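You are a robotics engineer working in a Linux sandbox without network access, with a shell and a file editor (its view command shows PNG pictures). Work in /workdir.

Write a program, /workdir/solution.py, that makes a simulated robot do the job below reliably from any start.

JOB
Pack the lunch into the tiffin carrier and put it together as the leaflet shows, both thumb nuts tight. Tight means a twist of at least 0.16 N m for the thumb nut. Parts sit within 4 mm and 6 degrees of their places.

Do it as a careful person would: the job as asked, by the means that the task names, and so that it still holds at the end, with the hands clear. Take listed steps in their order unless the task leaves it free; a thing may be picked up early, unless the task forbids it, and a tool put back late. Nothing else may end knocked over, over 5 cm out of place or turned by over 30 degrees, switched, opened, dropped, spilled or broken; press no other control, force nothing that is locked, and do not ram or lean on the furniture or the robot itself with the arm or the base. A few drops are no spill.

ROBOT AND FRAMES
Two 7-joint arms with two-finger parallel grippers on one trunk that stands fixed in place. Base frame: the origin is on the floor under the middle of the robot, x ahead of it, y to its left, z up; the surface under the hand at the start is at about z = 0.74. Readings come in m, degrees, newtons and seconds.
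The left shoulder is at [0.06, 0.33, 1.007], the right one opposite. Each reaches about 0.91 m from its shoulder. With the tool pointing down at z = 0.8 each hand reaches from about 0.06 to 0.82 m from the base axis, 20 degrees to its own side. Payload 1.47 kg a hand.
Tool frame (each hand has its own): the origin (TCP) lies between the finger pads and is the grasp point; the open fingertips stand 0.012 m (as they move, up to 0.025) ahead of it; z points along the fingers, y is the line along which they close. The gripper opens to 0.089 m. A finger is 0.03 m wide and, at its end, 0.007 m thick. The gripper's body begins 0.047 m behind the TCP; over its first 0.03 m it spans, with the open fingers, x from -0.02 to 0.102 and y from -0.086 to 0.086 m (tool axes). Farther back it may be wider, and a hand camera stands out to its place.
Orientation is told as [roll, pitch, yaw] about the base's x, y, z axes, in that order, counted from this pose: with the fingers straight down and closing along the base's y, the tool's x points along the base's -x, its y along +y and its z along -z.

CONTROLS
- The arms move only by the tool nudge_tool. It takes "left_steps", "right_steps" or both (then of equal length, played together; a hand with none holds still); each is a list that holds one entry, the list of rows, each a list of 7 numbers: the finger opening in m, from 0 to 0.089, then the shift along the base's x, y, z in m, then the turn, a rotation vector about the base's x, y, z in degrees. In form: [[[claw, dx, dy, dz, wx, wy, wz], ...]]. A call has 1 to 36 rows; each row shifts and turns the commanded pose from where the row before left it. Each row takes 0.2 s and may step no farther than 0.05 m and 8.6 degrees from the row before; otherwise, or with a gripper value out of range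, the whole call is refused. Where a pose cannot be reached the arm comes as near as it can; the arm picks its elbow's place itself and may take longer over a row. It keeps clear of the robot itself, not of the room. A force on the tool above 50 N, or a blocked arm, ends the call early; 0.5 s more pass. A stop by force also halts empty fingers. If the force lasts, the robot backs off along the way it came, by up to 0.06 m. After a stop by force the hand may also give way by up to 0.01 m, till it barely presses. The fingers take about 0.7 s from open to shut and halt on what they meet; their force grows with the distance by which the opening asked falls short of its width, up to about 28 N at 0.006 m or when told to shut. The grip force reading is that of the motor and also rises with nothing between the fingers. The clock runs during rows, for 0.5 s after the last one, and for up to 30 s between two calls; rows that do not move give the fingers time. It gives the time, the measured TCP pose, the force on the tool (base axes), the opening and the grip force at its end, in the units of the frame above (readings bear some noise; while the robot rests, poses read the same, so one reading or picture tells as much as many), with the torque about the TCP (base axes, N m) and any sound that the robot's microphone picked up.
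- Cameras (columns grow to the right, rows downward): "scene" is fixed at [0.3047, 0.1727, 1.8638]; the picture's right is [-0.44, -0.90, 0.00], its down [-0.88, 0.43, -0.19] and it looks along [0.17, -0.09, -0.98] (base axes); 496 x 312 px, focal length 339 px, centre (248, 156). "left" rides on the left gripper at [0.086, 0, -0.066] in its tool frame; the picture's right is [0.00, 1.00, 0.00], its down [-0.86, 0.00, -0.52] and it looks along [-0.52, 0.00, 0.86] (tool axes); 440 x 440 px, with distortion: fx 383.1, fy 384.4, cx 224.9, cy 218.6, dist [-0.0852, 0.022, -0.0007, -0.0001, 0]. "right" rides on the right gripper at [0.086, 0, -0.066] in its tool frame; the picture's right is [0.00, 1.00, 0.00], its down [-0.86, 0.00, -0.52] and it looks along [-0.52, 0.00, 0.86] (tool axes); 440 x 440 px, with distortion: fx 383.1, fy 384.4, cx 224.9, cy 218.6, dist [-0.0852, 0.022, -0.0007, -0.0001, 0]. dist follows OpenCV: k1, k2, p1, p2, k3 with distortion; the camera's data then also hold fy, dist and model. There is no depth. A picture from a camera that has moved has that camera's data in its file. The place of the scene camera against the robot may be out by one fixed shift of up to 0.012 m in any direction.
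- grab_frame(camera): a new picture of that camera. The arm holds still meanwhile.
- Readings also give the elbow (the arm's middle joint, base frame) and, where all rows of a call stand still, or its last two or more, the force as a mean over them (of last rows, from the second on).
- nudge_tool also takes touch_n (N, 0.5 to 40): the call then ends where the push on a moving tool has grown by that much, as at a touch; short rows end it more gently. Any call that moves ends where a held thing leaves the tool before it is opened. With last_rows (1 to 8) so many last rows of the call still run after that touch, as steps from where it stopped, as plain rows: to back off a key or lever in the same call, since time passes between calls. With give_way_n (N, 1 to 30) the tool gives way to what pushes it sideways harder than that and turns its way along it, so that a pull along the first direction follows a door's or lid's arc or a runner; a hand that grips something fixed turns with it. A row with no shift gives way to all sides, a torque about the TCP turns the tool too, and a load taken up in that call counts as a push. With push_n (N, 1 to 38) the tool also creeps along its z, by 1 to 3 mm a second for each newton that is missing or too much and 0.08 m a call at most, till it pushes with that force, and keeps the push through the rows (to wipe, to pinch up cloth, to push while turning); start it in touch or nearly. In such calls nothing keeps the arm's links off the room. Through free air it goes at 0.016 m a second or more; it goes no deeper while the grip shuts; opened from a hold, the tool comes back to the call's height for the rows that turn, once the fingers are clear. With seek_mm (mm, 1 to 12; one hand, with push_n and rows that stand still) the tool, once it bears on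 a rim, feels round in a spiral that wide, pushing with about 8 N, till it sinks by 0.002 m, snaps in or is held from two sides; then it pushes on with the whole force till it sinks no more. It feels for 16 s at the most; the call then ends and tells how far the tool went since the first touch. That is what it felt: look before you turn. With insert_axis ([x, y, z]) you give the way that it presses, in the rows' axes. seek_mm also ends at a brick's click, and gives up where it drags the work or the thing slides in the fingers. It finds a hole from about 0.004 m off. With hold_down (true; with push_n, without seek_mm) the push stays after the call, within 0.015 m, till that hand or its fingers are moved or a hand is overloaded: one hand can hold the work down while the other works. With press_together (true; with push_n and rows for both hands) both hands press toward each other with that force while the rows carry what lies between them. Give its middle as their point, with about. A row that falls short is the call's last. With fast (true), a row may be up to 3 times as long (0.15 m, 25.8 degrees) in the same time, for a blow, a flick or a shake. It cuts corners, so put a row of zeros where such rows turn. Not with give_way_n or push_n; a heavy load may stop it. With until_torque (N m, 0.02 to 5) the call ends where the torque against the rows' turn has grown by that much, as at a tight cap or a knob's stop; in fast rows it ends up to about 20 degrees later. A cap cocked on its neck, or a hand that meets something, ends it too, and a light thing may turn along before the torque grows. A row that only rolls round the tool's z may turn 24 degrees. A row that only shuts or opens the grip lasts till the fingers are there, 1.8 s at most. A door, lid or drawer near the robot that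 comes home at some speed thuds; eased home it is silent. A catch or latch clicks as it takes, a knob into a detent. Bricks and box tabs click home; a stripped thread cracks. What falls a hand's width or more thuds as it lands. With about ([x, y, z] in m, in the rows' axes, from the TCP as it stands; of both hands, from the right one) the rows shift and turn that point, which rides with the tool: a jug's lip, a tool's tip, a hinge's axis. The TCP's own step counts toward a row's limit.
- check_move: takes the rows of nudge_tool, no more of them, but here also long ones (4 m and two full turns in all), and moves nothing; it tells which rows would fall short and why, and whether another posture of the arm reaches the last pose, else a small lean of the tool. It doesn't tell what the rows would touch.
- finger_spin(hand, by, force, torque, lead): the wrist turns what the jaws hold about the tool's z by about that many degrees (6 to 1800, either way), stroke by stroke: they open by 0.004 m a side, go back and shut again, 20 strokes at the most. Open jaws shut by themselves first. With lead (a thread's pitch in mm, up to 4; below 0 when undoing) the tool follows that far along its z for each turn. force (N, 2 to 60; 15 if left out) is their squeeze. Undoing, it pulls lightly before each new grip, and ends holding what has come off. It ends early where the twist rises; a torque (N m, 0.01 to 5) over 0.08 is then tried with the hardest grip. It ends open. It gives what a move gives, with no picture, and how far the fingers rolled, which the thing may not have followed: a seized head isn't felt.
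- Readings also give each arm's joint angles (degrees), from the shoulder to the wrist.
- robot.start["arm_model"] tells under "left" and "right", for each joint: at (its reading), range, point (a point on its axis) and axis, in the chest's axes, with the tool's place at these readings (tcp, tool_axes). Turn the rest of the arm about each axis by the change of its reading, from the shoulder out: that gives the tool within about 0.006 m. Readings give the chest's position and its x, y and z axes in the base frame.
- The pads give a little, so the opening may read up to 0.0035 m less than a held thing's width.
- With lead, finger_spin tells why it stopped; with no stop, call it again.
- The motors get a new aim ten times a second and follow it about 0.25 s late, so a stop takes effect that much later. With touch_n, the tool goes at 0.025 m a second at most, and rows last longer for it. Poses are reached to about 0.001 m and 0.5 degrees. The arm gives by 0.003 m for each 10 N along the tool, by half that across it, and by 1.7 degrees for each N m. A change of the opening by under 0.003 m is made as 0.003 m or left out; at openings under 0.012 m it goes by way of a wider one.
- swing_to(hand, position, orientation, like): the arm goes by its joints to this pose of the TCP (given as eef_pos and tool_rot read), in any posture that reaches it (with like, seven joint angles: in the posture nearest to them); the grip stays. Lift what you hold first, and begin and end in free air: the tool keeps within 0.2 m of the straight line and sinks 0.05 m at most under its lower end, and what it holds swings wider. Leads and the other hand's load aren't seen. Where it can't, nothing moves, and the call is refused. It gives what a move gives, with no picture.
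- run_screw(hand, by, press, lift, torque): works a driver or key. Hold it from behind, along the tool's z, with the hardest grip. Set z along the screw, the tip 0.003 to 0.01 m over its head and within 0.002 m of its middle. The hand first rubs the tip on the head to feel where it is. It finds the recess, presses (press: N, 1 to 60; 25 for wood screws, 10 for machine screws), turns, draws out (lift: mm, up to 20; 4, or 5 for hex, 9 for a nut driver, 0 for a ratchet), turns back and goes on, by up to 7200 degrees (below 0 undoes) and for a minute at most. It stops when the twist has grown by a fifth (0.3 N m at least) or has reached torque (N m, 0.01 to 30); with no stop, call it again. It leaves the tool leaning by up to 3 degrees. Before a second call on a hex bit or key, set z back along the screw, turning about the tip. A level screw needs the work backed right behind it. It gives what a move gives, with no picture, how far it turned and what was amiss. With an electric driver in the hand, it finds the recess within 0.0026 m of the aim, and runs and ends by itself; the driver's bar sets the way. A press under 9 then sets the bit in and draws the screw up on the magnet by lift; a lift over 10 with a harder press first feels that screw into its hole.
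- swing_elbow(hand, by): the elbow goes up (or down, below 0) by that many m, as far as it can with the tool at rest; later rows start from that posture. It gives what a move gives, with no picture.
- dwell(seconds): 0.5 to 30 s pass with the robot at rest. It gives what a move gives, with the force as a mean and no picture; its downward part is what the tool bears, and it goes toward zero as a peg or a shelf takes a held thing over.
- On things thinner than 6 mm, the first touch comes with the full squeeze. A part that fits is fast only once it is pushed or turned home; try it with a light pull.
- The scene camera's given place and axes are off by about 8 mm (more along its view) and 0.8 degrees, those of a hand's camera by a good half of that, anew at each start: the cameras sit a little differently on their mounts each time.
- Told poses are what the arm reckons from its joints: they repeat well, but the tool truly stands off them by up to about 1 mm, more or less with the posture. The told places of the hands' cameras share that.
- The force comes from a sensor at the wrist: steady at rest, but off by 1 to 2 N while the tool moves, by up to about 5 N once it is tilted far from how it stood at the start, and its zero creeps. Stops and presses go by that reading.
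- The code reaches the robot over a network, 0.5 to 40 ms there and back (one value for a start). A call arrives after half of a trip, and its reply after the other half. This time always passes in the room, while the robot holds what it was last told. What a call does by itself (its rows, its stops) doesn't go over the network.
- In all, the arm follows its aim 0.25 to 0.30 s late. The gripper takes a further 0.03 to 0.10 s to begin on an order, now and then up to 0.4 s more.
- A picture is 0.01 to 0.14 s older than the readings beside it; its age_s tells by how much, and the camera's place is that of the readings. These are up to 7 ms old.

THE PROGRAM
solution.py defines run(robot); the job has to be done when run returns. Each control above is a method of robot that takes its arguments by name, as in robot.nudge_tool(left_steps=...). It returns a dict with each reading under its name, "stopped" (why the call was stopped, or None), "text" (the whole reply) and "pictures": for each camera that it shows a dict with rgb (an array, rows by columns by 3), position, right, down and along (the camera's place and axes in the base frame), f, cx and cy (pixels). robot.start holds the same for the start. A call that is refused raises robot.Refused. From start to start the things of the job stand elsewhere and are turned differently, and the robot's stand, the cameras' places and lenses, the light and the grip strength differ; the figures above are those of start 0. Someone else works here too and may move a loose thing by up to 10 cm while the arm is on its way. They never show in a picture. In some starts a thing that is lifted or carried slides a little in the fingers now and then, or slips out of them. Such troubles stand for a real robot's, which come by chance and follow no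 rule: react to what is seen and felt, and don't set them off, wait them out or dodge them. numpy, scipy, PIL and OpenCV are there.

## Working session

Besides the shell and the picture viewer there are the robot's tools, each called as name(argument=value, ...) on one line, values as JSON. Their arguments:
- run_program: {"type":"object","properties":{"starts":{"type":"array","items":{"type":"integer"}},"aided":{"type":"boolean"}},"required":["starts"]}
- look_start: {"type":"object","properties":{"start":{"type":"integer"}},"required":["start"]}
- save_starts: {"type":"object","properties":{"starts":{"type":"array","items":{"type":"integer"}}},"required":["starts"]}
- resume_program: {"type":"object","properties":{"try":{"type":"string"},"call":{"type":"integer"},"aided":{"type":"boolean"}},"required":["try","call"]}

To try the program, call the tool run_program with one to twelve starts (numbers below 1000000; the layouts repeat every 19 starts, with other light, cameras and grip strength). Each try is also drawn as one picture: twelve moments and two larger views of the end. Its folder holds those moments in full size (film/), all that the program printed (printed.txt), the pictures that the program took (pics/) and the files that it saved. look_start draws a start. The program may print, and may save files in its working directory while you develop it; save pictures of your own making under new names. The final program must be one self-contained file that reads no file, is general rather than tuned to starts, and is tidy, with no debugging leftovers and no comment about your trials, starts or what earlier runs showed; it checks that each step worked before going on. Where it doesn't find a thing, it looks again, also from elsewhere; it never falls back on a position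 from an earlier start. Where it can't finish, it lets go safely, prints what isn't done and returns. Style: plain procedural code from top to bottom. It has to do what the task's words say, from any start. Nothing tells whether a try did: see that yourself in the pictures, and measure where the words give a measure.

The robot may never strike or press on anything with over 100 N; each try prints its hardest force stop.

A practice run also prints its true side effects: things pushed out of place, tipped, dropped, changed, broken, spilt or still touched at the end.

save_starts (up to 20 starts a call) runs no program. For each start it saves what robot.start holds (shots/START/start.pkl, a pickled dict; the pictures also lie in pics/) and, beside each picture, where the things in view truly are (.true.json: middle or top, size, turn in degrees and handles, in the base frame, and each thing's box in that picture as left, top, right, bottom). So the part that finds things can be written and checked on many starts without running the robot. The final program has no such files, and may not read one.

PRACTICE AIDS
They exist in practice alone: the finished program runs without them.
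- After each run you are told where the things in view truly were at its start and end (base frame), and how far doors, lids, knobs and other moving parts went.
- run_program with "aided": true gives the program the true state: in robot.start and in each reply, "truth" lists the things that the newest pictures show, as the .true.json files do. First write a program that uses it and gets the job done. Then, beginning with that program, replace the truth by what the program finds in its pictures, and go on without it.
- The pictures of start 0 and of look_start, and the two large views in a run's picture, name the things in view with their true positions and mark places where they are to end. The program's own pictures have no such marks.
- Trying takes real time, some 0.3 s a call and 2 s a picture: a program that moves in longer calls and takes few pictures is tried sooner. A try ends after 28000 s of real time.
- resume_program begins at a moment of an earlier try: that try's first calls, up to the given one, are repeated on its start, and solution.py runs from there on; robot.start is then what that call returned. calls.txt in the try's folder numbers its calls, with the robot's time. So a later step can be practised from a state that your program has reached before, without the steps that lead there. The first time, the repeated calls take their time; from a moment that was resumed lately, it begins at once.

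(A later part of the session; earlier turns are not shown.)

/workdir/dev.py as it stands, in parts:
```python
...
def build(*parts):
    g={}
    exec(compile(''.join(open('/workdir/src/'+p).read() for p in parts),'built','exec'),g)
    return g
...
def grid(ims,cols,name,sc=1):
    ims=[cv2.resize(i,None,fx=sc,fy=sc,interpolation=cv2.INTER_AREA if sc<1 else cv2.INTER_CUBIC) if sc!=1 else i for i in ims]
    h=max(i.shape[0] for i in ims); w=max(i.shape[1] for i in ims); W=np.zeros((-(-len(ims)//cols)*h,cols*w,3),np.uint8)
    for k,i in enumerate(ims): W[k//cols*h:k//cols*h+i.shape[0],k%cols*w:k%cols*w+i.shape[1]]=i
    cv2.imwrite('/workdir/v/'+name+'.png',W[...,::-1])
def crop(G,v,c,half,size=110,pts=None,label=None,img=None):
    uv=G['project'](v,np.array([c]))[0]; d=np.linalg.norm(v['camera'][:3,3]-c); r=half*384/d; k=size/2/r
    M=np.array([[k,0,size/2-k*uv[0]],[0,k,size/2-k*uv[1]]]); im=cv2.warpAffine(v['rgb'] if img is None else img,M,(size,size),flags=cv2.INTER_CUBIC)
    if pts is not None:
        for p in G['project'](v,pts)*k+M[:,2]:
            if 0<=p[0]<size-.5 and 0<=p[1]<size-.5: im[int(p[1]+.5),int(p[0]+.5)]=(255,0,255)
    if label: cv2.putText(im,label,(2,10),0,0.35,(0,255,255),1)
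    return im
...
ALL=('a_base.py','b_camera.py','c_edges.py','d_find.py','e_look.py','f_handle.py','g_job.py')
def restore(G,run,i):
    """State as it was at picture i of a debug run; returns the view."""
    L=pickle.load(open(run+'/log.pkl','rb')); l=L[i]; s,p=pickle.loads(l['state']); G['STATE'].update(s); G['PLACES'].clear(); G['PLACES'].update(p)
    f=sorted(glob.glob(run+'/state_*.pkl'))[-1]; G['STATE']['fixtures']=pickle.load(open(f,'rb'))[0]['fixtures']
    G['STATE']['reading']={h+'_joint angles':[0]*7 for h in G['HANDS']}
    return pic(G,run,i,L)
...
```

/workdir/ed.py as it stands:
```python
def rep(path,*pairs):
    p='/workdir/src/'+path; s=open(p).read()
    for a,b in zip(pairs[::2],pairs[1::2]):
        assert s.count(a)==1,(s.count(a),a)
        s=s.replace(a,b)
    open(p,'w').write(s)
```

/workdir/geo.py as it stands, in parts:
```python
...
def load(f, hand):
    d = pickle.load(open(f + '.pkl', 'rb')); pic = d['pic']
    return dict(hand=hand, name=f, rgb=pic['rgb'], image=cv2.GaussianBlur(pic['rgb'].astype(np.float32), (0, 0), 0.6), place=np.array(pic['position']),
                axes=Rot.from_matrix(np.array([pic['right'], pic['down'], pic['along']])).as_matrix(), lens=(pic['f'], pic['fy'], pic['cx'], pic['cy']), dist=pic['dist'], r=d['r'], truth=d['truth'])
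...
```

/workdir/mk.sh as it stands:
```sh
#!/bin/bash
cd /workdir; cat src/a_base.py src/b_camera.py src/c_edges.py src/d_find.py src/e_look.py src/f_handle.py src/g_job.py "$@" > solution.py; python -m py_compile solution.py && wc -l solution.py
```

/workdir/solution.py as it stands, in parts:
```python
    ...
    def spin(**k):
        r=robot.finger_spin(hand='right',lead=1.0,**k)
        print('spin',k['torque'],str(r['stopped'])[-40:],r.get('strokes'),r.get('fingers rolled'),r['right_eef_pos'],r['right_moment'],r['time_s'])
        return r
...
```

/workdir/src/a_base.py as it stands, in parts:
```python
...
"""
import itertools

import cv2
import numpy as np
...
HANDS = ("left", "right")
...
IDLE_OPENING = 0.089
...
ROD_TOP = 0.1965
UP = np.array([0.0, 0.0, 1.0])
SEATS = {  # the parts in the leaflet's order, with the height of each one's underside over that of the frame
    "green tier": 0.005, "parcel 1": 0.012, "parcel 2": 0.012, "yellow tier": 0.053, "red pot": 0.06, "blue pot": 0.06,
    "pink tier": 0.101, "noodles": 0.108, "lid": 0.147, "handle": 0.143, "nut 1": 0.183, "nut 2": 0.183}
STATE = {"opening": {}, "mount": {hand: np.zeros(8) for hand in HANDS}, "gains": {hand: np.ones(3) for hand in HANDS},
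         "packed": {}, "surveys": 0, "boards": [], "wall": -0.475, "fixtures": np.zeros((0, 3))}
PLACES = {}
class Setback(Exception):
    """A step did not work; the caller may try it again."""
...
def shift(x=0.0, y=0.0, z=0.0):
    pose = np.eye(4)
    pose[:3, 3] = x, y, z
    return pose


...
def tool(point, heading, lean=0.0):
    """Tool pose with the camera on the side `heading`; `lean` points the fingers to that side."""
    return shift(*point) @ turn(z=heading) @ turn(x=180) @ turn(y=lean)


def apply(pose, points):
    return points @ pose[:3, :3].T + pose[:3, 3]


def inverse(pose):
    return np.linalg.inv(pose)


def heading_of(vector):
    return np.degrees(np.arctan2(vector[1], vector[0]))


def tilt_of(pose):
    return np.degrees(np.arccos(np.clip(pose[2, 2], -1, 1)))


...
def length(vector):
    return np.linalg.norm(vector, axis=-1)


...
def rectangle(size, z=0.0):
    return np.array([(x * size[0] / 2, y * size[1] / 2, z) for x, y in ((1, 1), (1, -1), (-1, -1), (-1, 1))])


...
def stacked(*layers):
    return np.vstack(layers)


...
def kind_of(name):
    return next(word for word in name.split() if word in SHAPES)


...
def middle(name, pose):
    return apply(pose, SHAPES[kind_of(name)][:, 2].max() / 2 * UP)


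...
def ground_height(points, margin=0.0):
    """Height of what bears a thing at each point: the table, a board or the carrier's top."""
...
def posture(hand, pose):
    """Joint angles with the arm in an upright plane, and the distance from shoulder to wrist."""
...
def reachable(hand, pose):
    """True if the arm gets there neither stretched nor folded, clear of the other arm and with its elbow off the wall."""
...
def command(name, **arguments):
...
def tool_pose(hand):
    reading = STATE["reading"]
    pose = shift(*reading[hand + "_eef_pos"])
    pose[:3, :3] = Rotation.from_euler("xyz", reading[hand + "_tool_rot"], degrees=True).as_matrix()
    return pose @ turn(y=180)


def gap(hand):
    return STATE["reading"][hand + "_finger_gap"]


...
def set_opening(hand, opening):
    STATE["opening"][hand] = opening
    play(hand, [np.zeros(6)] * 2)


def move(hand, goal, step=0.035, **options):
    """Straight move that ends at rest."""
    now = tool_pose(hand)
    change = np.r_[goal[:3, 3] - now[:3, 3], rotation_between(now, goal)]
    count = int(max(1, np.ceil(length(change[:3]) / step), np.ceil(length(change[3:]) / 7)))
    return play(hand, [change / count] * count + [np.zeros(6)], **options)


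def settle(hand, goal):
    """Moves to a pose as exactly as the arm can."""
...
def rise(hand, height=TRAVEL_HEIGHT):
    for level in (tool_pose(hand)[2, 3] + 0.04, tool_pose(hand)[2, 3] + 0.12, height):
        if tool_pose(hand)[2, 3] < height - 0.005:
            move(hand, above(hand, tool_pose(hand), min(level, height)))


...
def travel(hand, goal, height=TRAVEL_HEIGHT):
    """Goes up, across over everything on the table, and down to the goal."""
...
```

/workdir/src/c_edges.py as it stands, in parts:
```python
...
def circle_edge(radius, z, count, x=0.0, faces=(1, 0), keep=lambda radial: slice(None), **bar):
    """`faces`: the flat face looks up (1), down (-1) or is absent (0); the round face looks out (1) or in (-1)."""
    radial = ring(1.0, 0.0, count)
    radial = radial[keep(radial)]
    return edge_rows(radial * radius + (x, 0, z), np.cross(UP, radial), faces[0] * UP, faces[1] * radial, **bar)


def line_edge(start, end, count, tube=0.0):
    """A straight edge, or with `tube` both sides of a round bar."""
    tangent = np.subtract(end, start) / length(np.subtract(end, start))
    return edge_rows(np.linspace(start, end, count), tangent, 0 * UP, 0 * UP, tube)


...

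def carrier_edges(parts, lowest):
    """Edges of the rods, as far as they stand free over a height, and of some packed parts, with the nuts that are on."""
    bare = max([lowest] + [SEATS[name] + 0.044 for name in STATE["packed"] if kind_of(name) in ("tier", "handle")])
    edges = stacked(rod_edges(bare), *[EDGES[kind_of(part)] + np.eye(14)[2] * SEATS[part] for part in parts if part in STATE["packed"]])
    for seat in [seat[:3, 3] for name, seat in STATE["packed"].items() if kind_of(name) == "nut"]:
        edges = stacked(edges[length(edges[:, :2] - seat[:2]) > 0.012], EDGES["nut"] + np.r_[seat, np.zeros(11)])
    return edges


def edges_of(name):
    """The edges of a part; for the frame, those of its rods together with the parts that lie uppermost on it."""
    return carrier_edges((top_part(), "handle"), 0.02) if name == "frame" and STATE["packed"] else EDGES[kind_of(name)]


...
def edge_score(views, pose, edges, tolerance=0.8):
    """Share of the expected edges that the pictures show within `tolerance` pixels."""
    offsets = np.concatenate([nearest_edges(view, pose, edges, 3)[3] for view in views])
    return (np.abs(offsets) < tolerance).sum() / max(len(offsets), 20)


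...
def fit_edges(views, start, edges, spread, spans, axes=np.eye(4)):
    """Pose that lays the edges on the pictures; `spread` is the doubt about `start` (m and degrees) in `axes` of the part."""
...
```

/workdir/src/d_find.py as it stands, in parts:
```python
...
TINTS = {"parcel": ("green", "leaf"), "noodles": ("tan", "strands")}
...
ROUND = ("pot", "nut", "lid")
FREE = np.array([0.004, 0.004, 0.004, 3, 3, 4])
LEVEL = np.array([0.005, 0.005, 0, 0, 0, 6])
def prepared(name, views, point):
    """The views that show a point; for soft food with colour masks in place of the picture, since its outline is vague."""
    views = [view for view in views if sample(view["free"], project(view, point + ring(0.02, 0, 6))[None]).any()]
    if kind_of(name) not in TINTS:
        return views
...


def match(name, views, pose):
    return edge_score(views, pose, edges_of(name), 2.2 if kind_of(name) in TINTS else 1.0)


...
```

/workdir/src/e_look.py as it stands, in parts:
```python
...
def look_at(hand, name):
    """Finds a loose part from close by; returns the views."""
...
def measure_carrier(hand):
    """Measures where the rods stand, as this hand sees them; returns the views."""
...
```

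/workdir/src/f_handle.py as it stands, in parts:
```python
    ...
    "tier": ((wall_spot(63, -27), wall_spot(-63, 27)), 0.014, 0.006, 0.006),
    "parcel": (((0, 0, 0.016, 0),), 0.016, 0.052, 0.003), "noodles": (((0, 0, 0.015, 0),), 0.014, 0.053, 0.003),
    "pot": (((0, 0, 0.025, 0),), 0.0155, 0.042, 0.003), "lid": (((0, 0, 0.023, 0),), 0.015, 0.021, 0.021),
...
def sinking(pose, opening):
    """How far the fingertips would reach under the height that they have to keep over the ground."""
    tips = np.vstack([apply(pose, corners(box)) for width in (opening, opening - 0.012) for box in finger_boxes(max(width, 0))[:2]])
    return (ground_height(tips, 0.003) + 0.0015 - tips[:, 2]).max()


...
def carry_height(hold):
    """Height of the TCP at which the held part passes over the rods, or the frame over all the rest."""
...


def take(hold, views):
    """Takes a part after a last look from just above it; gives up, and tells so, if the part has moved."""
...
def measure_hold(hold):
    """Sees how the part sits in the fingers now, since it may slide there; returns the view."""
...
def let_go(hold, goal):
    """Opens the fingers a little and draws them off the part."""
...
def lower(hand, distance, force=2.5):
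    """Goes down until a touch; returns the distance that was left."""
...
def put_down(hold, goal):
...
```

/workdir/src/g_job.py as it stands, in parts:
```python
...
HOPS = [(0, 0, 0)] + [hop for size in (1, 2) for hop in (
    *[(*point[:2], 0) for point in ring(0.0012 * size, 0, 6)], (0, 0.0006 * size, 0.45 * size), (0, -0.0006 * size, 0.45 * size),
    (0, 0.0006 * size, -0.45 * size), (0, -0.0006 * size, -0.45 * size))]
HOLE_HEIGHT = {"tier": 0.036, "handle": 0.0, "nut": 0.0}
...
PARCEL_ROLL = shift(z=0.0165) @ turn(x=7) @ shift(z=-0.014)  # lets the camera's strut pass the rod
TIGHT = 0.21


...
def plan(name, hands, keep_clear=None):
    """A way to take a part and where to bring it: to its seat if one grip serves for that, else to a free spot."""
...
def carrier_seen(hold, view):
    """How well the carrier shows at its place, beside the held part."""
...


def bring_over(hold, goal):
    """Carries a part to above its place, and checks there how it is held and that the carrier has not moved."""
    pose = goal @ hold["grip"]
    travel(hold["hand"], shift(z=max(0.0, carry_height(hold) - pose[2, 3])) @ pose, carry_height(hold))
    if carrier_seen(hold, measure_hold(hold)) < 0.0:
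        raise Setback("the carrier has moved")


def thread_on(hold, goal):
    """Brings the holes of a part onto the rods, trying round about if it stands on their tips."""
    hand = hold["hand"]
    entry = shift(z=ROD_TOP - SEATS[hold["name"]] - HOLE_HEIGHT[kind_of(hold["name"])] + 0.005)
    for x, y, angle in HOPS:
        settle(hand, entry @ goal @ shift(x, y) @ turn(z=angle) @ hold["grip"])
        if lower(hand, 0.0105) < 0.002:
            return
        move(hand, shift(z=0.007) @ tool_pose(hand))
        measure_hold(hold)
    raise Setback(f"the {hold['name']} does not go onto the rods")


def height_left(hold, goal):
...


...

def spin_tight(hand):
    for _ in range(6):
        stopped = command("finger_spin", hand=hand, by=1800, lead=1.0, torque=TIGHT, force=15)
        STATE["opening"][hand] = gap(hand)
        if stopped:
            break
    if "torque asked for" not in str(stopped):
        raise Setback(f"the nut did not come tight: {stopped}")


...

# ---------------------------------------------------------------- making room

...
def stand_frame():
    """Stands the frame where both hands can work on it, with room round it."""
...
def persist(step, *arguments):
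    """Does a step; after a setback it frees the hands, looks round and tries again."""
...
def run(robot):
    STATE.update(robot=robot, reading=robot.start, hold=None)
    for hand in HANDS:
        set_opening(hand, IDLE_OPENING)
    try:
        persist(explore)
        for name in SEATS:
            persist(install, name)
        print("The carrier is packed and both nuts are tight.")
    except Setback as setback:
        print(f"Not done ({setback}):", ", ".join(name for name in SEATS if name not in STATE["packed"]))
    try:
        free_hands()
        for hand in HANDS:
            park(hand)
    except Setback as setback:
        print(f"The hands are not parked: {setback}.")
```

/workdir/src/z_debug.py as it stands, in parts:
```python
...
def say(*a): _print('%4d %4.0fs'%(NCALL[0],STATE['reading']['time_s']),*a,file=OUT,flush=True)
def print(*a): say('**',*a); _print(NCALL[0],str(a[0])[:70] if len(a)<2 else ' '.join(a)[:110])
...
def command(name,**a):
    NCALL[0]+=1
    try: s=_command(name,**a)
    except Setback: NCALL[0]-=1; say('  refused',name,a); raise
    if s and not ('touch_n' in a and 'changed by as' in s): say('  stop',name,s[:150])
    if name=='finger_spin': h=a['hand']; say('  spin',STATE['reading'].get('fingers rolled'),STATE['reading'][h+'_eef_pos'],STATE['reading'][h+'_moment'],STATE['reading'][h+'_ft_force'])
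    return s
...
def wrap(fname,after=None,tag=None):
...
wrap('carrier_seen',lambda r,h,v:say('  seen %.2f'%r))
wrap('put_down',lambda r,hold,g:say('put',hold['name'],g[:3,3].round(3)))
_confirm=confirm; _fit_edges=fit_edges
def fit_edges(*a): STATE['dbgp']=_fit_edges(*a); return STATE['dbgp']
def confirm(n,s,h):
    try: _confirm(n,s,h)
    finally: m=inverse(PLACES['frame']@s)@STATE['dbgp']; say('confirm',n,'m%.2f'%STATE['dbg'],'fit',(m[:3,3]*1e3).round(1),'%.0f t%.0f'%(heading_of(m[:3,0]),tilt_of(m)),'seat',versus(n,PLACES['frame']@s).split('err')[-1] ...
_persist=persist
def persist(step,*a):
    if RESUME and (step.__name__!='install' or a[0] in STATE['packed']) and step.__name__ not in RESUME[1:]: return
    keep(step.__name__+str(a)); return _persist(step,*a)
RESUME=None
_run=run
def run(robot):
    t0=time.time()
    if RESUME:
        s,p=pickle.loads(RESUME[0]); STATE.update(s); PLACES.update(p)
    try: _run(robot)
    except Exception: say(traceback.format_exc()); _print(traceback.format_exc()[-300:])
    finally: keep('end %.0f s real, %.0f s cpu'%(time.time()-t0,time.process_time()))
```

```bash
cd /workdir && sed -n 899,908p runs/017_start7/calls.txt | xargs; cat > t4.py <<'EOF'
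from dev import *
G=build(*ALL); globals().update({k:v for k,v in G.items() if not k.startswith('__') and k not in('grid',)}); ims=[]
run='runs/017_start7'; L=pickle.load(open(run+'/log.pkl','rb'))
for i,l in enumerate(L):
    if l['tag'].startswith('hover nut 1') and i<175:
        v=restore(G,run,i); print(i,l['call'],l['tool'][:3,3].round(3),heading_of(l['tool'][:3,0]).round(),tilt_of(l['tool']).round(),[(p[:2,3].round(3),round(heading_of(p[:3,0]),1),s.round(3)) for p,s in STATE['boards']], [(t['centre'],t['yaw'],t['size']) for t in l['truth'] if 'board' in t['name']])
        pts=np.vstack([np.linspace(a,b,200) for p,s in STATE['boards'] for r in [apply(p,rectangle(s))*[1,1,0]+[0,0,.75]] for a,b in zip(r,np.roll(r,1,0))])
        ims.append(crop(G,v,middle('nut 1',PLACES['nut 1']),0.07,400,pts))
grid(ims,2,'x')
EOF
python t4.py; cat src/d_find.py
```

```text
899 1151.6 s grab_frame 900 1153.0 s swing_to 901 1154.8 s nudge_tool 902 1155.6 s nudge_tool 903 1155.6 s grab_frame 904 1157.0 s nudge_tool 905 1160.0 s nudge_tool 906 1163.0 s nudge_tool 907 1164.0 s nudge_tool 908 1165.0 s nudge_tool
152 903 [ 0.333 -0.338  0.854] -15.0 165.0 [(array([ 0.439, -0.159]), np.float64(0.1), array([0.3, 0.3])), (array([0.43 , 0.397]), np.float64(-0.3), array([0.34, 0.3 ]))] [([0.44, -0.16, 0.745], -90.0, [0.3, 0.3, 0.01]), ([0.431, 0.396, 0.745], -90.0, [0.3, 0.34, 0.01])]
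171 973 [ 0.334 -0.336  0.854] 0.0 165.0 [(array([0.43 , 0.397]), np.float64(-0.4), array([0.34, 0.3 ])), (array([ 0.44 , -0.158]), np.float64(-0.3), array([0.3, 0.3]))] [([0.441, -0.159, 0.745], -90.0, [0.3, 0.3, 0.01]), ([0.431, 0.396, 0.745], -90.0, [0.3, 0.34, 0.01])]


# ---------------------------------------------------------------- finding things

WOOD = np.array([193.0, 160.0, 121.0])
CELL = 0.002
TABLE_AREA = ((0.16, -0.75), (1.05, 0.75))
BOARD_SIZES = ((0.34, 0.3), (0.3, 0.3))
COLOURS = {  # ranges of hue, saturation and brightness
    "wood": (-75, -38, 0.19, 0.5, 60, 400), "grey": (-180, 180, 0, 0.12, 95, 400), "dark": (-180, 180, 0, 9, 0, 105),
    "green": (-140, -95, 0.2, 9, 40, 400), "yellow": (-92, -64, 0.45, 9, 40, 400), "pink": (-30, 5, 0.2, 0.6, 40, 400),
    "leaf": (-130, -92, 0.55, 9, 20, 400), "red": (-22, 15, 0.35, 9, 20, 400), "blue": (95, 155, 0.15, 9, 30, 400),
    "straw": (-100, -45, 0.1, 0.55, 60, 400), "tan": (-110, -30, 0.2, 0.9, 20, 400),
    "brown": (-50, -28, 0.42, 0.95, 30, 400), "brass": (-100, -62, 0.7, 9, 20, 400)}


def coloured(view, colour):
    """Mask of the pixels of a colour."""
    image = view["image"] * STATE["gains"][view["hand"]] + 4
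    red, blue = np.log(image[..., 0] / image[..., 1]), np.log(image[..., 2] / image[..., 1])
    tones = np.dstack([np.degrees(np.arctan2(blue, red)), np.hypot(red, blue), image[..., 1]])
    return cv2.inRange(tones, COLOURS[colour][::2], COLOURS[colour][1::2]) > 0


def balance_colours(hand, views):
    for _ in range(3):
        wood = np.vstack([view["image"][coloured(view, "wood") & (view["rgb"][..., 0] < 250)] for view in views])
        STATE["gains"][hand] = WOOD / np.median(wood, axis=0)


def disc(radius):
    return cv2.getStructuringElement(cv2.MORPH_ELLIPSE, (2 * int(radius) + 1,) * 2)


def stranded(view, distance):
    """Mask of areas that are pale and full of fine lines."""
    pixel = distance / view["focal"][0]
    grey = cv2.GaussianBlur(view["image"][..., 1], (0, 0), 0.7)
    lines = cv2.morphologyEx(grey, cv2.MORPH_BLACKHAT, disc(0.002 / pixel + 1)) > 0.0045 / distance * grey + 0.8
    closed = cv2.morphologyEx(lines.astype(np.uint8), cv2.MORPH_CLOSE, disc(0.005 / pixel))
    closed &= cv2.morphologyEx(coloured(view, "straw").astype(np.uint8), cv2.MORPH_CLOSE, disc(0.004 / pixel))
    return cv2.morphologyEx(closed, cv2.MORPH_OPEN, disc(0.011 / pixel)) > 0


def mask_of(view, colour, point):
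    """Soft mask of a colour, or of strands at about the distance of a point."""
    mask = stranded(view, length(view["camera"][:3, 3] - point)) if colour == "strands" else coloured(view, colour)
    return cv2.GaussianBlur(mask.astype(np.float32), (0, 0), 1.0)


def ground_grid(low, high):
    return np.dstack(np.meshgrid(np.arange(low[0], high[0], CELL), np.arange(low[1], high[1], CELL), indexing="ij"))


def edge_directions(image):
    """Per cell a complex number: its size tells how clear an edge is, its angle is twice that of the edge's normal."""
    slope = cv2.Sobel(image, -1, 0, 1) + 1j * cv2.Sobel(image, -1, 1, 0)
    return (slope ** 2).sum(axis=2) / ((np.abs(slope) ** 2).sum(axis=2) + 90 ** 2)


def mosaic(views, feature, grid, z):
    """Mean over the views of a colour, or of the edge directions, as seen on the level z."""
    points = np.c_[grid.reshape(-1, 2), np.full(grid[..., 0].size, z)]
    total, count = 0.0, 0.2
    for view in views:
        pixels = project(view, points).reshape(grid.shape)
        free = sample(view["free"], pixels)
        if feature == "circle":
            total = total + free * edge_directions(sample(view["image"], pixels))
        else:
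            total = total + free * sample(mask_of(view, feature, point_seen(view, view["centre"], z)), pixels)
        count = count + free
    return total / count


def tier_marks(colour):
    return [("circle", 0.0506, 0.058, 0.064, 1.0), (colour, 0.035, 0.045, 0.07, 1.5)]


def spot_marks(colour, z, inner, outer, weight=1.0):
    return [(colour, z, 0, inner, weight), (colour, z, outer, outer + 0.012, -1.5)]


MARKS = {  # what shows from above in a ring round a part's middle: feature, height, inner and outer radius, weight
    "green tier": tier_marks("green"), "yellow tier": tier_marks("yellow"), "pink tier": tier_marks("pink"),
    "frame": [("circle", 0.0, 0.059, 0.063, 1.5), ("dark", 0.025, 0, 0.01, -1.0), ("circle", 0.0506, 0.058, 0.064, -0.5)],
    "lid": [("circle", 0.012, 0.06, 0.064, 1.0), *spot_marks("dark", 0.03, 0.009, 0.018, 0.6)],
    "handle": spot_marks("brown", 0.0736, 0.03, 0.042, 3.0),
    "nut": [("circle", 0.013, 0.01, 0.014, 0.8), ("circle", 0.013, 0.002, 0.005, 0.5), *spot_marks("brass", 0.01, 0.011, 0.024, 0.6)],
    "parcel": spot_marks("leaf", 0.02, 0.024, 0.04), "noodles": spot_marks("strands", 0.025, 0.028, 0.052),
    "red pot": spot_marks("red", 0.028, 0.019, 0.032), "blue pot": spot_marks("blue", 0.028, 0.019, 0.032)}


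def likely_spots(name, views, grid, floor):
    """The places on a level that look most like a part from above, best first, as (x, y, likeness)."""
    offsets = CELL * (np.arange(-36, 37)[:, None] + 1j * np.arange(-36, 37))
    likeness = 0.0
    for feature, z, inner, outer, weight in MARKS[sort_of(name)]:
        kernel = (np.abs(offsets) >= inner) & (np.abs(offsets) <= outer)
        kernel = kernel / kernel.sum() * (np.exp(-2j * np.angle(offsets)) if feature == "circle" else 1)
        likeness = likeness + weight * fftconvolve(mosaic(views, feature, grid, floor + z), kernel, "same").real
    peaks = (likeness == cv2.dilate(likeness, np.ones((15, 15)))) & (likeness > 0.15)
    spots = np.c_[grid[peaks], likeness[peaks]]
    return spots[np.argsort(-spots[:, 2])]


TINTS = {"parcel": ("green", "leaf"), "noodles": ("tan", "strands")}
FALLEN = {"pot": ((20, 0, 0), (85, 0, 0), (180, 0, 0)), "nut": ((90, 0, 0), (180, 0, 0)), "parcel": ((90, 0, 0), (0, 90, 0)), "handle": ((90, 0, 0),)}
ROUND = ("pot", "nut", "lid")
FREE = np.array([0.004, 0.004, 0.004, 3, 3, 4])
LEVEL = np.array([0.005, 0.005, 0, 0, 0, 6])


def prepared(name, views, point):
    """The views that show a point; for soft food with colour masks in place of the picture, since its outline is vague."""
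    views = [view for view in views if sample(view["free"], project(view, point + ring(0.02, 0, 6))[None]).any()]
    if kind_of(name) not in TINTS:
        return views
    return [{**view, "image": np.dstack([150 * (1 - mask_of(view, colour, point)) for colour in TINTS[kind_of(name)]])} for view in views]


def match(name, views, pose):
    return edge_score(views, pose, edges_of(name), 2.2 if kind_of(name) in TINTS else 1.0)


def resting(name, spot, attitude):
    """Pose of a part that lies in an attitude with its mark over a spot."""
    mark = apply(attitude, MARKS[sort_of(name)][0][1] * UP)
    return shift(*(spot - (*mark[:2], apply(attitude, SHAPES[kind_of(name)])[:, 2].min()))) @ attitude


def best_heading(name, views, spot):
    poses = [shift(*spot) @ turn(z=heading) for heading in ((0,) if kind_of(name) in ROUND else range(0, 180, 3))]
    return max(poses, key=lambda pose: sum(edge_support(view, pose, edges_of(name), shifts_within(8)).max() for view in views))


def sloped(name, pose):
    """A level pose laid onto the plane that fits the ground under it, which differs at the edge of a board."""
    points = apply(pose, SHAPES[kind_of(name)]) * (1, 1, 0)
    centre = points.mean(axis=0)
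    points = np.vstack([(points - centre) * share for share in (0.3, 0.6, 0.9)])
    along_x, along_y, height = np.linalg.lstsq(points + UP, ground_height(points + centre), rcond=None)[0]
    return shift(*centre[:2], height) @ turn(np.degrees(along_y), -np.degrees(along_x)) @ turn(z=heading_of(pose[:3, 0]))


def fit_upright(name, views, start):
    """An upright part stands level unless it clearly leans; it is likelier to lean at the edge of a board."""
    edges = edges_of(name)
    level = fit_edges(views, start, edges, LEVEL, (12, 8, 6, 4, 3, 2.5))
    leaning = sloped(name, level)
    bonus = 0.03 if tilt_of(leaning) > 2 else 0.2
    leaning = fit_edges(views, leaning, edges, FREE, (12, 8, 6, 4, 3, 2.5))
    return level if match(name, views, level) + bonus > match(name, views, leaning) else leaning


def examine(name, views, spot):
    """The best fitting way for a part to lie at a spot, and how well it fits."""
    views = prepared(name, views, spot + 0.01 * UP)
    if not views:
        return np.eye(4), 0.0
    poses = [fit_upright(name, views, best_heading(name, views, spot))]
    if match(name, views, poses[0]) < 0.8:
        for rotation, heading in itertools.product(FALLEN.get(kind_of(name), ()), range(0, 360, 30)):
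            start = resting(name, spot, turn(z=heading) @ turn(*rotation))
            poses.append(fit_edges(views, start, edges_of(name), FREE, (16, 8, 6, 4, 2.5)))
    return max(((pose, match(name, views, pose) - 0.1 * (tilt_of(pose) > 45)) for pose in poses), key=lambda fit: fit[1])


def find_boards(views, grid, evidence):
    """Pose and size of each board; `evidence` is high for their colour and low for the table's."""
    offsets = CELL * (np.arange(-125, 126)[:, None] + 1j * np.arange(-125, 126))
    options, boards = [], []
    for size, heading in itertools.product(BOARD_SIZES, range(-24, 25, 3)):
        local = offsets * np.exp(-1j * np.radians(heading))
        outside = np.maximum(np.abs(local.real) - size[0] / 2, np.abs(local.imag) - size[1] / 2)
        likeness = fftconvolve(evidence, -np.sign(outside) * (np.abs(outside) < 0.03), "same")
        peaks = likeness == cv2.dilate(likeness, np.ones((101, 101)))
        options += [(value, size, shift(*spot, TABLE) @ turn(z=heading)) for value, spot in zip(likeness[peaks], grid[peaks])]
    for _ in BOARD_SIZES:
        _, size, pose = max(options, key=lambda option: option[0])
        options = [option for option in options if option[1] != size and length(option[2][:3, 3] - pose[:3, 3]) > 0.28]
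        points = rectangle(size, BOARD_THICKNESS)
        edges = stacked(*[line_edge(start, end, 40) for start, end in zip(points, np.roll(points, 1, axis=0))])
        boards.append((fit_edges(views, pose, edges, LEVEL, (8, 5, 3)), np.array(size)))
    return boards


def map_table(views):
    """Finds the two boards, the wall at the table's right end, and the leaflet that rises where the bare table ends ahead."""
    grid = ground_grid(*TABLE_AREA)
    wood = mosaic(views, "wood", grid, TABLE)
    STATE["boards"] = find_boards(views, grid, mosaic(views, "grey", grid, TABLE + BOARD_THICKNESS) - wood)
    boards = ground_height(np.c_[grid.reshape(-1, 2), np.zeros(wood.size)]).reshape(wood.shape) > TABLE
    table = cv2.morphologyEx((wood > 0.3).astype(np.uint8), cv2.MORPH_OPEN, disc(8)) | boards
    beyond = cv2.morphologyEx(1 - table, cv2.MORPH_OPEN, np.ones((65, 65))) > 0
    row, column = np.argwhere(boards).mean(axis=0).astype(int)
    wall = np.median([grid[0, np.flatnonzero(line[:column]).max(initial=0), 1] for line in beyond[row - 40:row + 40]])
    fronts = [grid[row + np.append(beyond[row:, index], True).argmax() - 1, index] for index in range(0, wood.shape[1], 10)]
    ramp = [(x + 0.19 * share, y, TABLE + 0.27 * share) for x, y in fronts for share in np.linspace(0, 1, 17) if x > grid[row, 0, 0] + 0.1]
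    STATE["wall"] = wall = max(wall, min(pose[1, 3] for pose, _ in STATE["boards"]) - 0.38)
    STATE["fixtures"] = stacked(ramp, [(x, wall, z) for x in np.arange(0.1, 0.9, 0.02) for z in np.arange(TABLE, 1.4, 0.02)])


def vacant(spot, name):
    """True if no other known part lies at a spot, or only the carrier that the part may have got into."""
    others = [other for other in PLACES if other != name and other not in STATE["packed"] and other != "frame"]
    others += [other for other in STATE["packed"] if sort_of(other) == sort_of(name)]
    return all(cv2.pointPolygonTest(cv2.convexHull(cloud_of(other)[:, :2].astype(np.float32)), spot[:2].tolist(), False) < 0 for other in others)


def locate(name, views, area, floor=TABLE + 0.005):
    """Searches an area for a part and notes its pose; tells whether it was found."""
    spots = [spot for spot in likely_spots(name, views, ground_grid(*area), floor) if vacant(spot, name)]
    fits = [(None, 0.0)]
    for x, y, likeness in spots[:3]:
        pose, score = examine(name, views, np.array([x, y, ground_height(np.array([[x, y, 0]]))[0]]))
        fits.append((pose, score + 0.15 * min(likeness, 1) if score > 0.45 else 0.0))
        if fits[-1][1] > 0.75:
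            break
    pose, score = max(fits, key=lambda fit: fit[1])
    if score > 0.58:
        PLACES[name] = pose
    return score > 0.58


def area_round(point, reach):
    return point[:2] - reach, point[:2] + reach
```

View /workdir/v/x.png

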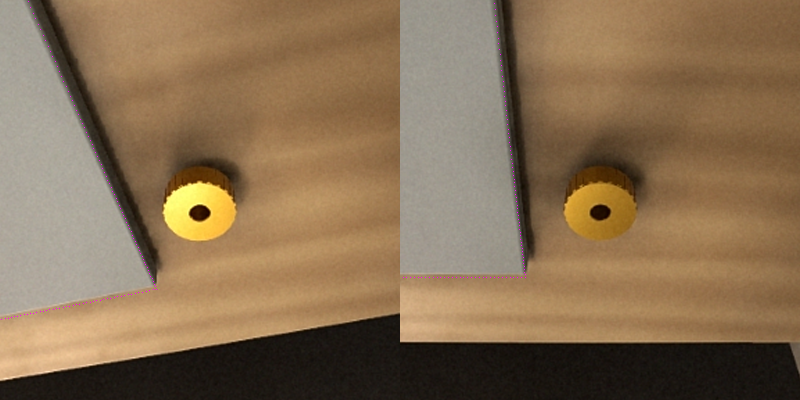

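```bash
cd /workdir && for k in parcel pot noodles; do grep -H "confirm [a-z ]*$k" runs/01[67]_*/dbg.txt | sed 's/runs\///; s/\/dbg.txt//' | awk '{$2="";$3="";$4=""; print}' | cut -c1-110; done; grep -A12 "install('noodles" runs/017_start1/dbg.txt | cut -c1-140
```

```text
017_start0:    parcel 1 m0.65 fit [ 1. -0.3 0. ] -0 t0 seat [-0.9 -1.1 0. ] y0.5 t0/0
017_start0:    parcel 2 m0.68 fit [ 1.9 -0.8 0. ] -0 t0 seat [0.8 1.5 0. ] y0.6 t0/0
017_start1:    parcel 1 m0.64 fit [2.1 1.2 0. ] -1 t0 seat [ 0.5 -2.1 0. ] y-0.1 t0/0
017_start1:    parcel 2 m0.65 fit [ 0.4 -1.1 0. ] -0 t0 seat [ 1.2 -0.1 0. ] y0.7 t0/0
017_start3:    parcel 1 m0.67 fit [0.3 1.6 0. ] -0 t0 seat [0.9 0.2 0. ] y-0.5 t0/0
017_start3:    parcel 2 m0.76 fit [ 1.4 -2.3 0. ] 2 t0 seat [1.2 2.1 0. ] y-0.5 t0/0
017_start4:    parcel 1 m0.69 fit [ 1.4 -1.2 0. ] -0 t0 seat [ 0.1 -1.9 0. ] y-0.6 t0/0
017_start4:    parcel 2 m0.77 fit [ 2.8 -1.4 0. ] 2 t0 seat [0.3 2.9 0. ] y-0.7 t0/0
017_start6:    parcel 1 m0.55 fit [ 2.2 -0.8 0. ] -2 t0 seat [-1.6 -1.4 0. ] y0.5 t0/0
017_start6:    parcel 2 m0.71 fit [ 0.8 -0.5 0. ] -2 t0 seat [0.1 0.5 0. ] y1.0 t0/0
017_start7:    parcel 1 m0.83 fit [ 0.1 -0.9 0. ] 0 t0 seat [0.6 1. 0. ] y-0.0 t0/0
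017_start7:    parcel 2 m0.69 fit [ 1.2 -0.1 0. ] -2 t0 seat [ 0.1 -1.4 0. ] y0.1 t0/0
017_start0:    red pot m0.85 fit [ 0.2 0.3 -0.4] -0 t1 seat [ 0. -0.5 0.5] y0.0 t0/0
017_start0:    blue pot m0.87 fit [-0.1 -0.8 -0.7] 0 t1 seat [0.8 0.7 0.5] y0.0 t0/0
017_start1:    red pot m0.82 fit [ 0.6 0.6 -1. ] -0 t1 seat [0.1 0.6 0.5] y0.0 t0/0
017_start1:    blue pot m0.91 fit [ 0.5 -0.4 -1.2] -0 t1 seat [-0.9 -1.4 0.5] y0.0 t0/0
017_start3:    red pot m0.84 fit [ 0. 1.3 -1.6] -0 t1 seat [-0.5 -0.6 0.5] y0.0 t0/0
017_start3:    blue pot m0.90 fit [-0.5 -0.2 -0.5] -0 t2 seat [-0.1 0.6 0.5] y0.0 t0/0
017_start4:    red pot m0.78 fit [-0.8 0.3 -0.6] 0 t2 seat [ 0.3 -0.4 0.5] y0.0 t0/0
017_start4:    blue pot m0.90 fit [-0.2 -0.3 -0.1] 0 t2 seat [-0.1 -0.8 0.5] y0.0 t0/0
017_start6:    red pot m0.88 fit [-1.3 -0.1 0.4] 0 t1 seat [-0.5 1.2 0.5] y0.0 t0/0
017_start6:    blue pot m0.82 fit [0.4 0.7 0.1] 0 t1 seat [-0.4 0.9 0.5] y0.0 t0/0
017_start7:    red pot m0.83 fit [-0. -0.2 -1. ] -0 t1 seat [ 0.5 -0.1 0.5] y0.0 t0/0
017_start7:    blue pot m0.89 fit [-0.7 -0.5 -0.2] -0 t1 seat [-0.6 0.1 0.5] y0.0 t0/0
017_start0:    noodles m0.72 fit [1.3 1.8 0. ] -2 t0 seat [ 0.5 -0.2 0. ] y-0.4 t0/0
017_start1:    noodles m0.71 fit [0.7 1.5 0. ] -1 t0 seat [-0.2 -2.1 0. ] y0.4 t0/0
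017_start3:    noodles m0.56 fit [0.4 2. 0. ] -5 t0 seat [-0.5 -1.2 0. ] y-0.7 t0/0
017_start4:1021    m0.70 fit [-0.2 0. 0. ] 3 t0 seat [0.6 0.1 0. ] y-0.7 t0/0
017_start6:1047    m0.65 fit [ 0.4 -0.2 0. ] 2 t0 seat [-0.5 -0.2 0. ] y0.0 t0/0
017_start7:    noodles m0.56 fit [-1.3 0.1 0. ] 2 t0 seat [0.3 0.3 0. ] y-0.9 t0/0
 663  832s == install('noodles',)
 673  847s carrier right 114 [0.5279 0.0018 0.74  ] 91.22 m0.52/0.57  [ 0.9 -1.2  0.2] y0.2 t0/0
 679  854s look right noodles at [ 0.527 -0.199  0.765] err [-0.8 -1.2  0. ] y-2.2 t0/0
 699  878s take right noodles fit True c0.03 at [ 0.526 -0.2    0.765] err [-1.6 -2.1  0. ] y-2.7 t0/0 gap 0.0511 2.3
 702  880s held 117 moved [0. 0. 0.] [-0.  0. -0.] m0.00  [ 0.6 -2.2  0. ] y0.0 t0/0
 702  880s   seen 0.76
 708  891s   lower 73.1 left 0.4 z 0.8772 [0.1, 0.2, 0.0] [0.0, -0.02, -0.01]
 723  906s carrier right 121 [0.5278 0.0019 0.74  ] 91.43 m0.52/0.57  [ 0.8 -1.1  0.2] y0.4 t0/0
 723  906s confirm noodles m0.71 fit [0.7 1.5 0. ] -1 t0 seat  [-0.2 -2.1  0. ] y0.4 t0/0
 723  906s == install('lid',)
 732  917s carrier right 124 [0.5282 0.0016 0.74  ] 91.04 m0.44/0.45  [ 1.2 -1.4  0.2] y0.0 t0/0
 738  924s look right lid at [ 0.594 -0.402  0.764] err [-1.1  0.4  0.5] y0.0 t0/0
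 758  947s take right lid fit True c0.01 at [ 0.594 -0.401  0.764] err [-1.3  0.6  0.5] y0.0 t0/0 gap 0.0209 22.9
```

```bash
cd /workdir && cat > /tmp/e.py <<'EOF'
import sys; sys.path.insert(0,'/workdir')
from ed import rep
rep('src/a_base.py','import itertools\n','import itertools\nimport re\n',
 '"packed": {}, "surveys": 0,','"packed": {}, "brought": {}, "surveys": 0,')
rep('src/c_edges.py','''

def carrier_edges(''','''ROD_END = stacked(line_edge((0, 0, 0.185), (0, 0, 0.1955), 12, 0.003), circle_edge(0.003, 0.1957, 24, faces=(0, -1)), circle_edge(0.0022, ROD_TOP, 12))
SLEEVE = stacked(circle_edge(0.009, 0.183, 36), circle_edge(0.0039, 0.183, 24, faces=(0, 1)), line_edge((0, 0, 0.165), (0, 0, 0.18), 8, 0.009))


def carrier_edges(''')
rep('src/f_handle.py','"noodles": (((0, 0, 0.015, 0),), 0.014, 0.053, 0.003)','"noodles": (((0, 0, 0.015, 0),), 0.014, 0.053, 0.004)',
'''    return (ground_height(tips, 0.003)''','''    tips = np.vstack(np.linspace(tips, tips.reshape(-1, 2, 4, 3)[:, ::-1].reshape(-1, 3), 9))
    return (ground_height(tips, 0.003)''')
rep('src/g_job.py','TIGHT = 0.21\n','SNUG, FIRM, TIGHT = 0.06, 0.1, 0.21  # N m\nNUT_GRIP_HEIGHT = 0.029\n',
'''def bring_over(hold, goal):
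    """Carries a part to above its place, and checks there how it is held and that the carrier has not moved."""
    pose = goal @ hold["grip"]
    travel(hold["hand"], shift(z=max(0.0, carry_height(hold) - pose[2, 3])) @ pose, carry_height(hold))
    if carrier_seen(hold, measure_hold(hold)) < 0.0:
        raise Setback("the carrier has moved")
''','''def aimed_at_rod(view, goal):
    """A nut's goal moved onto the end of its rod as a near view shows it."""
    start, spread = shift(*goal[:2, 3], PLACES["frame"][2, 3]), np.array([0.002, 0.002, 0.0002, 0, 0, 0])
    pose = fit_edges([view], start, stacked(ROD_END, SLEEVE), spread, (12, 6, 4))
    pose = fit_edges([view], pose, ROD_END, spread / 3, (3, 2.5, 2))
    return shift(*(pose - start)[:2, 3]) @ goal if edge_score([view], pose, ROD_END, 1.0) > 0.4 else goal


def bring_over(hold, goal):
    """Carries a part to above its place and checks there how it is held and where the carrier stands; returns the goal."""
    pose = goal @ hold["grip"]
    travel(hold["hand"], shift(z=max(0.0, carry_height(hold) - pose[2, 3])) @ pose, carry_height(hold))
    view = measure_hold(hold)
    if carrier_seen(hold, view) < 0.3:
        raise Setback("the carrier has moved")
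    return aimed_at_rod(view, goal) if kind_of(hold["name"]) == "nut" else goal
''',
'''    for x, y, angle in HOPS:
''','''    for x, y, angle in [hop for hop in HOPS if not hop[2] or kind_of(hold["name"]) != "nut"]:
''')
s=open('src/g_job.py').read()
a=s.index('def spin_tight'); b=s.index('# ---------------------------------------------------------------- making room')
s=s[:a]+'''def spin(hand, torque):
    """Turns the nut between the fingers until it resists with a torque, and lifts the hand off it."""
    for _ in range(5):
        stopped = command("finger_spin", hand=hand, by=1800, lead=1.0, torque=torque, force=15)
        STATE["opening"][hand] = gap(hand)
        if stopped:
            break
    slipped = re.search(r"at about ([\\d.]+) N m", str(stopped))
    if "torque asked for" not in str(stopped) and not (slipped and float(slipped[1]) > 0.85 * torque):
        raise Setback(f"the nut did not come tight: {stopped}")
    move(hand, shift(z=0.03) @ tool_pose(hand), step=0.01)
    rise(hand)
    set_opening(hand, IDLE_OPENING)


def screw_on(hold, goal):
    """Sets a nut on its thread and runs it down snug; tightened alone, it would lever the stack up on the other side."""
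    hand = hold["hand"]
    lower(hand, height_left(hold, goal) - 0.003, 2.5)
    set_opening(hand, 0.03)
    STATE["hold"] = None
    nut = tool_pose(hand) @ inverse(hold["grip"])
    settle(hand, tool(nut[:3, 3] + NUT_GRIP_HEIGHT * UP, heading_of(tool_pose(hand)[:3, 0])))
    spin(hand, SNUG)


def fit_packed(name, views):
    """The pose that the pictures show for a packed part, and how well it fits."""
    views = prepared(name, views, middle(name, PLACES[name]))
    pose = fit_edges(views, PLACES[name], edges_of(name), LEVEL if kind_of(name) in TINTS else FREE, (8, 6, 4, 3, 2.5))
    return pose, match(name, views, pose)


def sits(name, views):
    pose, score = fit_packed(name, views)
    miss = inverse(PLACES[name]) @ pose
    turned = 0 if kind_of(name) in ROUND else abs(heading_of(miss[:3, 0]))
    distance, angle = (0.005, 10) if kind_of(name) in TINTS else (0.004, 6)
    return score > 0.35 and length(miss[:3, 3] * (1, 1, 1.6)) < distance and max(turned, tilt_of(miss)) < angle


def confirm(name, seat, hand):
    """Checks in new pictures whether a part sits at its place, and if so notes it as packed."""
    loose, STATE["packed"][name] = PLACES[name], seat
    try:
        if sits(name, measure_carrier(hand)):
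            return True
    except Setback as setback:
        print(f"No view of the {name} at its place: {setback}.")
    del STATE["packed"][name]
    PLACES[name] = loose
    return False


def install(name):
    """Brings a part to its place in the carrier, by way of a free spot if it needs another grip."""
    if name in STATE["brought"] and confirm(name, *STATE["brought"][name]):
        return
    if not STATE["packed"]:
        stand_frame()
    for _ in range(6):
        hand = plan(name, HANDS)[0]["hand"]
        measure_carrier(hand)
        views = look_at(hand, name)
        hold, seat, rest = plan(name, HANDS)
        if hold["hand"] != hand or not take(hold, views):
            continue
        if seat is None:
            put_down(hold, rest)
            continue
        STATE["brought"][name] = seat, hand
        goal = bring_over(hold, PLACES["frame"] @ seat @ (PARCEL_ROLL if kind_of(name) == "parcel" else np.eye(4)))
        if kind_of(name) in HOLE_HEIGHT:
            thread_on(hold, goal)
        if kind_of(name) == "nut":
            screw_on(hold, goal)
        else:
            (slide_home if kind_of(name) in HOLE_HEIGHT else lay_in)(hold, goal)
            let_go(hold, goal)
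        if not confirm(name, seat, hand):
            raise Setback(f"the {name} does not sit at its place")
        return
    raise Setback(f"the {name} could not be taken in a useful way")


def turning_grip(name):
    """The hand and the heading with which a nut on its rod is turned most easily."""
    options = []
    for hand, heading in itertools.product(HANDS, range(0, 360, 15)):
        pose = tool(PLACES[name][:3, 3] + NUT_GRIP_HEIGHT * UP, heading)
        if reachable(hand, pose) and reachable(hand, shift(z=0.05) @ pose):
            joints, span = posture(hand, pose)
            options.append((abs(joints[6]) / 900 + span, hand, heading))
    if not options:
        raise Setback(f"the {name} is out of reach")
    return min(options)[1:]


def tighten(name, torque):
    hand, heading = turning_grip(name)
    pose, score = fit_packed(name, measure_carrier(hand))
    if score < 0.35:
        raise Setback(f"the {name} is not on its rod")
    grasp = tool((*pose[:2, 3], PLACES[name][2, 3] + NUT_GRIP_HEIGHT), heading)
    travel(hand, shift(z=0.03) @ grasp)
    set_opening(hand, 0.036)
    if move(hand, grasp, step=0.003, touch_n=4):
        raise Setback(f"the fingers met something at the {name}")
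    settle(hand, grasp)
    spin(hand, torque)


'''+s[b:]
open('src/g_job.py','w').write(s)
rep('src/g_job.py','''        print("The carrier is packed and both nuts are tight.")
    except Setback as setback:
        print(f"Not done ({setback}):", ", ".join(name for name in SEATS if name not in STATE["packed"]))
''','''        for torque, name in itertools.product((FIRM, TIGHT, TIGHT), ("nut 1", "nut 2")):
            persist(tighten, name, torque)
        print("The carrier is packed and both nuts are tight.")
    except Setback as setback:
        print(f"Not done ({setback}):", ", ".join([name for name in SEATS if name not in STATE["packed"]] + ["tightening the nuts"]))
''')
rep('src/z_debug.py','''def confirm(n,s,h):
    try: _confirm(n,s,h)
    finally: m=''','''def confirm(n,s,h):
    try: return _confirm(n,s,h)
    finally: m=''',
"(step.__name__!='install' or a[0] in STATE['packed'])","(step.__name__=='explore' or step.__name__=='install' and a[0] in STATE['packed'])",
"STATE.update(s); PLACES.update(p)","STATE.update(s); PLACES.update(p)\n    if PRELUDE: STATE.update(robot=robot,reading=robot.start,hold=None); STATE['opening']={h:gap(h) for h in HANDS}; PRELUDE()",
"RESUME=None\n","RESUME=PRELUDE=None\n",
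"say('  spin',STATE['reading'].get('fingers rolled'),","say('  spin',a['torque'],STATE['reading'].get('fingers rolled'),STATE['reading'].get('strokes'),",
"wrap('put_down'","wrap('aimed_at_rod',lambda r,v,g:say('  rod',((r-g)[:2,3]*1e3).round(1),'m%.2f'%STATE['dbg']))\nwrap('put_down'")
EOF
python /tmp/e.py && cat > resume.py <<'EOF'
"""python resume.py RUN CALL [prelude code] [steps...]: builds solution.py with the debug wrapper and a saved state."""
import sys,subprocess
run,call=sys.argv[1],int(sys.argv[2]); pre=sys.argv[3] if len(sys.argv)>3 else ''
b=open('/workdir/runs/%s/state_%04d.pkl'%(run,call),'rb').read()
open('/tmp/z_resume.py','w').write('import base64,zlib\nRESUME=(zlib.decompress(base64.b64decode(%r)),*%r)\n'%(__import__('base64').b64encode(__import__('zlib').compress(b)).decode(),sys.argv[4:])+('def PRELUDE():\n    '+pre+'\n' if pre else ''))
subprocess.run(['/workdir/mk.sh','src/z_debug.py','/tmp/z_resume.py'])
EOF
python resume.py 017_start3 818 "spin('right',SNUG); s=min(seats('nut 1'),key=lambda s:(PLACES['frame']@s)[1,3]); confirm('nut 1',s,'right')"
```

```text
Traceback (most recent call last):
  File "/tmp/e.py", line 3, in <module>
    rep('src/a_base.py','import itertools\n','import itertools\nimport re\n',
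    ~~~^^^^^^^^^^^^^^^^^^^^^^^^^^^^^^^^^^^^^^^^^^^^^^^^^^^^^^^^^^^^^^^^^^^^^^
  File "/workdir/ed.py", line 2, in rep
    p='/workdir/src/'+path; s=open(p).read()
                              ~~~~^^^
FileNotFoundError: [Errno 2] No such file or directory: '/workdir/src/src/a_base.py'
python3.13: can't open file '/workdir/resume.py': [Errno 2] No such file or directory
```

resume_program(try="017_start3", call=960, aided=true)

```text
start 3: the program ran to its end; ended at 1490 s after 19 calls; force stops 0; side effects: none; picture: runs/021_start3/film.png
truly, at the start (base frame, m): tiffin frame middle [0.416, 0.119, 0.838], turned -79.0 degrees; green tier middle [0.326, 0.511, 0.776], turned -159.0 degrees; yellow tier middle [0.343, 0.323, 0.776], turned -90.0 degrees; pink tier middle [0.562, 0.433, 0.776], turned 111.0 degrees; sticky rice parcel middle [0.414, -0.335, 0.759], turned 6.0 degrees; dressing pot middle [0.5, -0.038, 0.765], turned 138.0 degrees; sticky rice parcel middle [0.267, 0.111, 0.754], turned 126.0 degrees; peanut pot middle [0.293, -0.344, 0.755], turned 97.0 degrees; noodle salad helping middle [0.42, -0.065, 0.765], turned 90.0 degrees; tiffin lid middle [0.469, -0.208, 0.764], turned 1.0 degrees; carrying handle middle [0.565, -0.13, 0.788], turned 90.0 degrees; thumb nut middle [0.261, -0.22, 0.747], turned 165.0 degrees; thumb nut middle [0.336, -0.192, 0.757], turned 68.0 degrees; lunch board middle [0.44, -0.16, 0.745], turned -90.0 degrees; tier board middle [0.44, 0.416, 0.745], turned -89.0 degrees
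truly, at the end (base frame, m): tiffin frame middle [0.461, 0.194, 0.838], turned -73.0 degrees; green tier middle [0.46, 0.193, 0.771], turned 107.0 degrees; yellow tier middle [0.461, 0.194, 0.819], turned -73.0 degrees; pink tier middle [0.461, 0.194, 0.868], turned 106.0 degrees; tiffin lid middle [0.462, 0.195, 0.902], turned 34.0 degrees; carrying handle middle [0.461, 0.193, 0.922], turned 107.0 degrees; thumb nut middle [0.482, 0.12, 0.93], turned -89.0 degrees; thumb nut middle [0.336, -0.192, 0.757], turned 68.0 degrees; lunch board middle [0.44, -0.16, 0.745], turned -90.0 degrees; tier board middle [0.44, 0.43, 0.745], turned -88.0 degrees; tiffin leaflet middle [0.801, 0.084, 0.873], turned -85.0 degrees
start ([0.415, 0.117, 0.838], -79.0, 0) ([0.416, 0.116, 0.867], 101.0, 0) ([0.416, 0.116, 0.921], 101.0, 0) ([0.43, 0.041, 0.93], -98.0)
spin 0.03 t the wrist rose to the torque asked for 2 8.0 [0.4303, 0.0415, 0.9547] [-0.02, -0.05, 0.01] 1343.2
dwell ([0.415, 0.116, 0.838], -79.0, 0) ([0.416, 0.116, 0.867], 101.0, 0) ([0.416, 0.116, 0.921], 101.0, 0) ([0.43, 0.041, 0.93], -105.0)
spin 0.06 t the wrist rose to the torque asked for 4 196.0 [0.4292, 0.0409, 0.9545] [-0.01, -0.03, 0.02] 1384.4
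dwell ([0.415, 0.116, 0.838], -79.0, 0) ([0.415, 0.115, 0.867], 101.0, 0) ([0.415, 0.115, 0.921], 101.0, 0) ([0.429, 0.04, 0.93], 33.0)
spin 0.1 t the wrist rose to the torque asked for 2 16.0 [0.4295, 0.0408, 0.9545] [0.01, -0.06, 0.02] 1411.6
dwell ([0.415, 0.116, 0.838], -79.0, 0) ([0.415, 0.115, 0.867], 101.0, 0) ([0.415, 0.115, 0.921], 101.0, 0) ([0.429, 0.04, 0.93], 4.0)
spin 0.14 t the wrist rose to the torque asked for 2 10.0 [0.4292, 0.0416, 0.9546] [-0.04, -0.08, 0.02] 1438.7
dwell ([0.43, 0.139, 0.838], -83.0, 0) ([0.43, 0.138, 0.867], 97.0, 0) ([0.43, 0.138, 0.921], 97.0, 0) ([0.439, 0.063, 0.93], -76.0)
spin 0.17 the jaws are shut, and hold nothing 0 0.0 [0.4291, 0.0416, 0.9546] [-0.01, -0.08, 0.02] 1456.6
dwell ([0.448, 0.183, 0.838], -80.0, 0) ([0.448, 0.183, 0.868], 100.0, 1) ([0.448, 0.182, 0.922], 100.0, 1) ([0.461, 0.107, 0.93], -93.0)
spin 0.2 the jaws are shut, and hold nothing 0 0.0 [0.4291, 0.0416, 0.9546] [-0.02, -0.06, 0.02] 1474.2
dwell ([0.461, 0.194, 0.838], -73.0, 0) ([0.461, 0.194, 0.868], 106.0, 1) ([0.461, 0.193, 0.922], 107.0, 1) ([0.482, 0.12, 0.93], -89.0)
```

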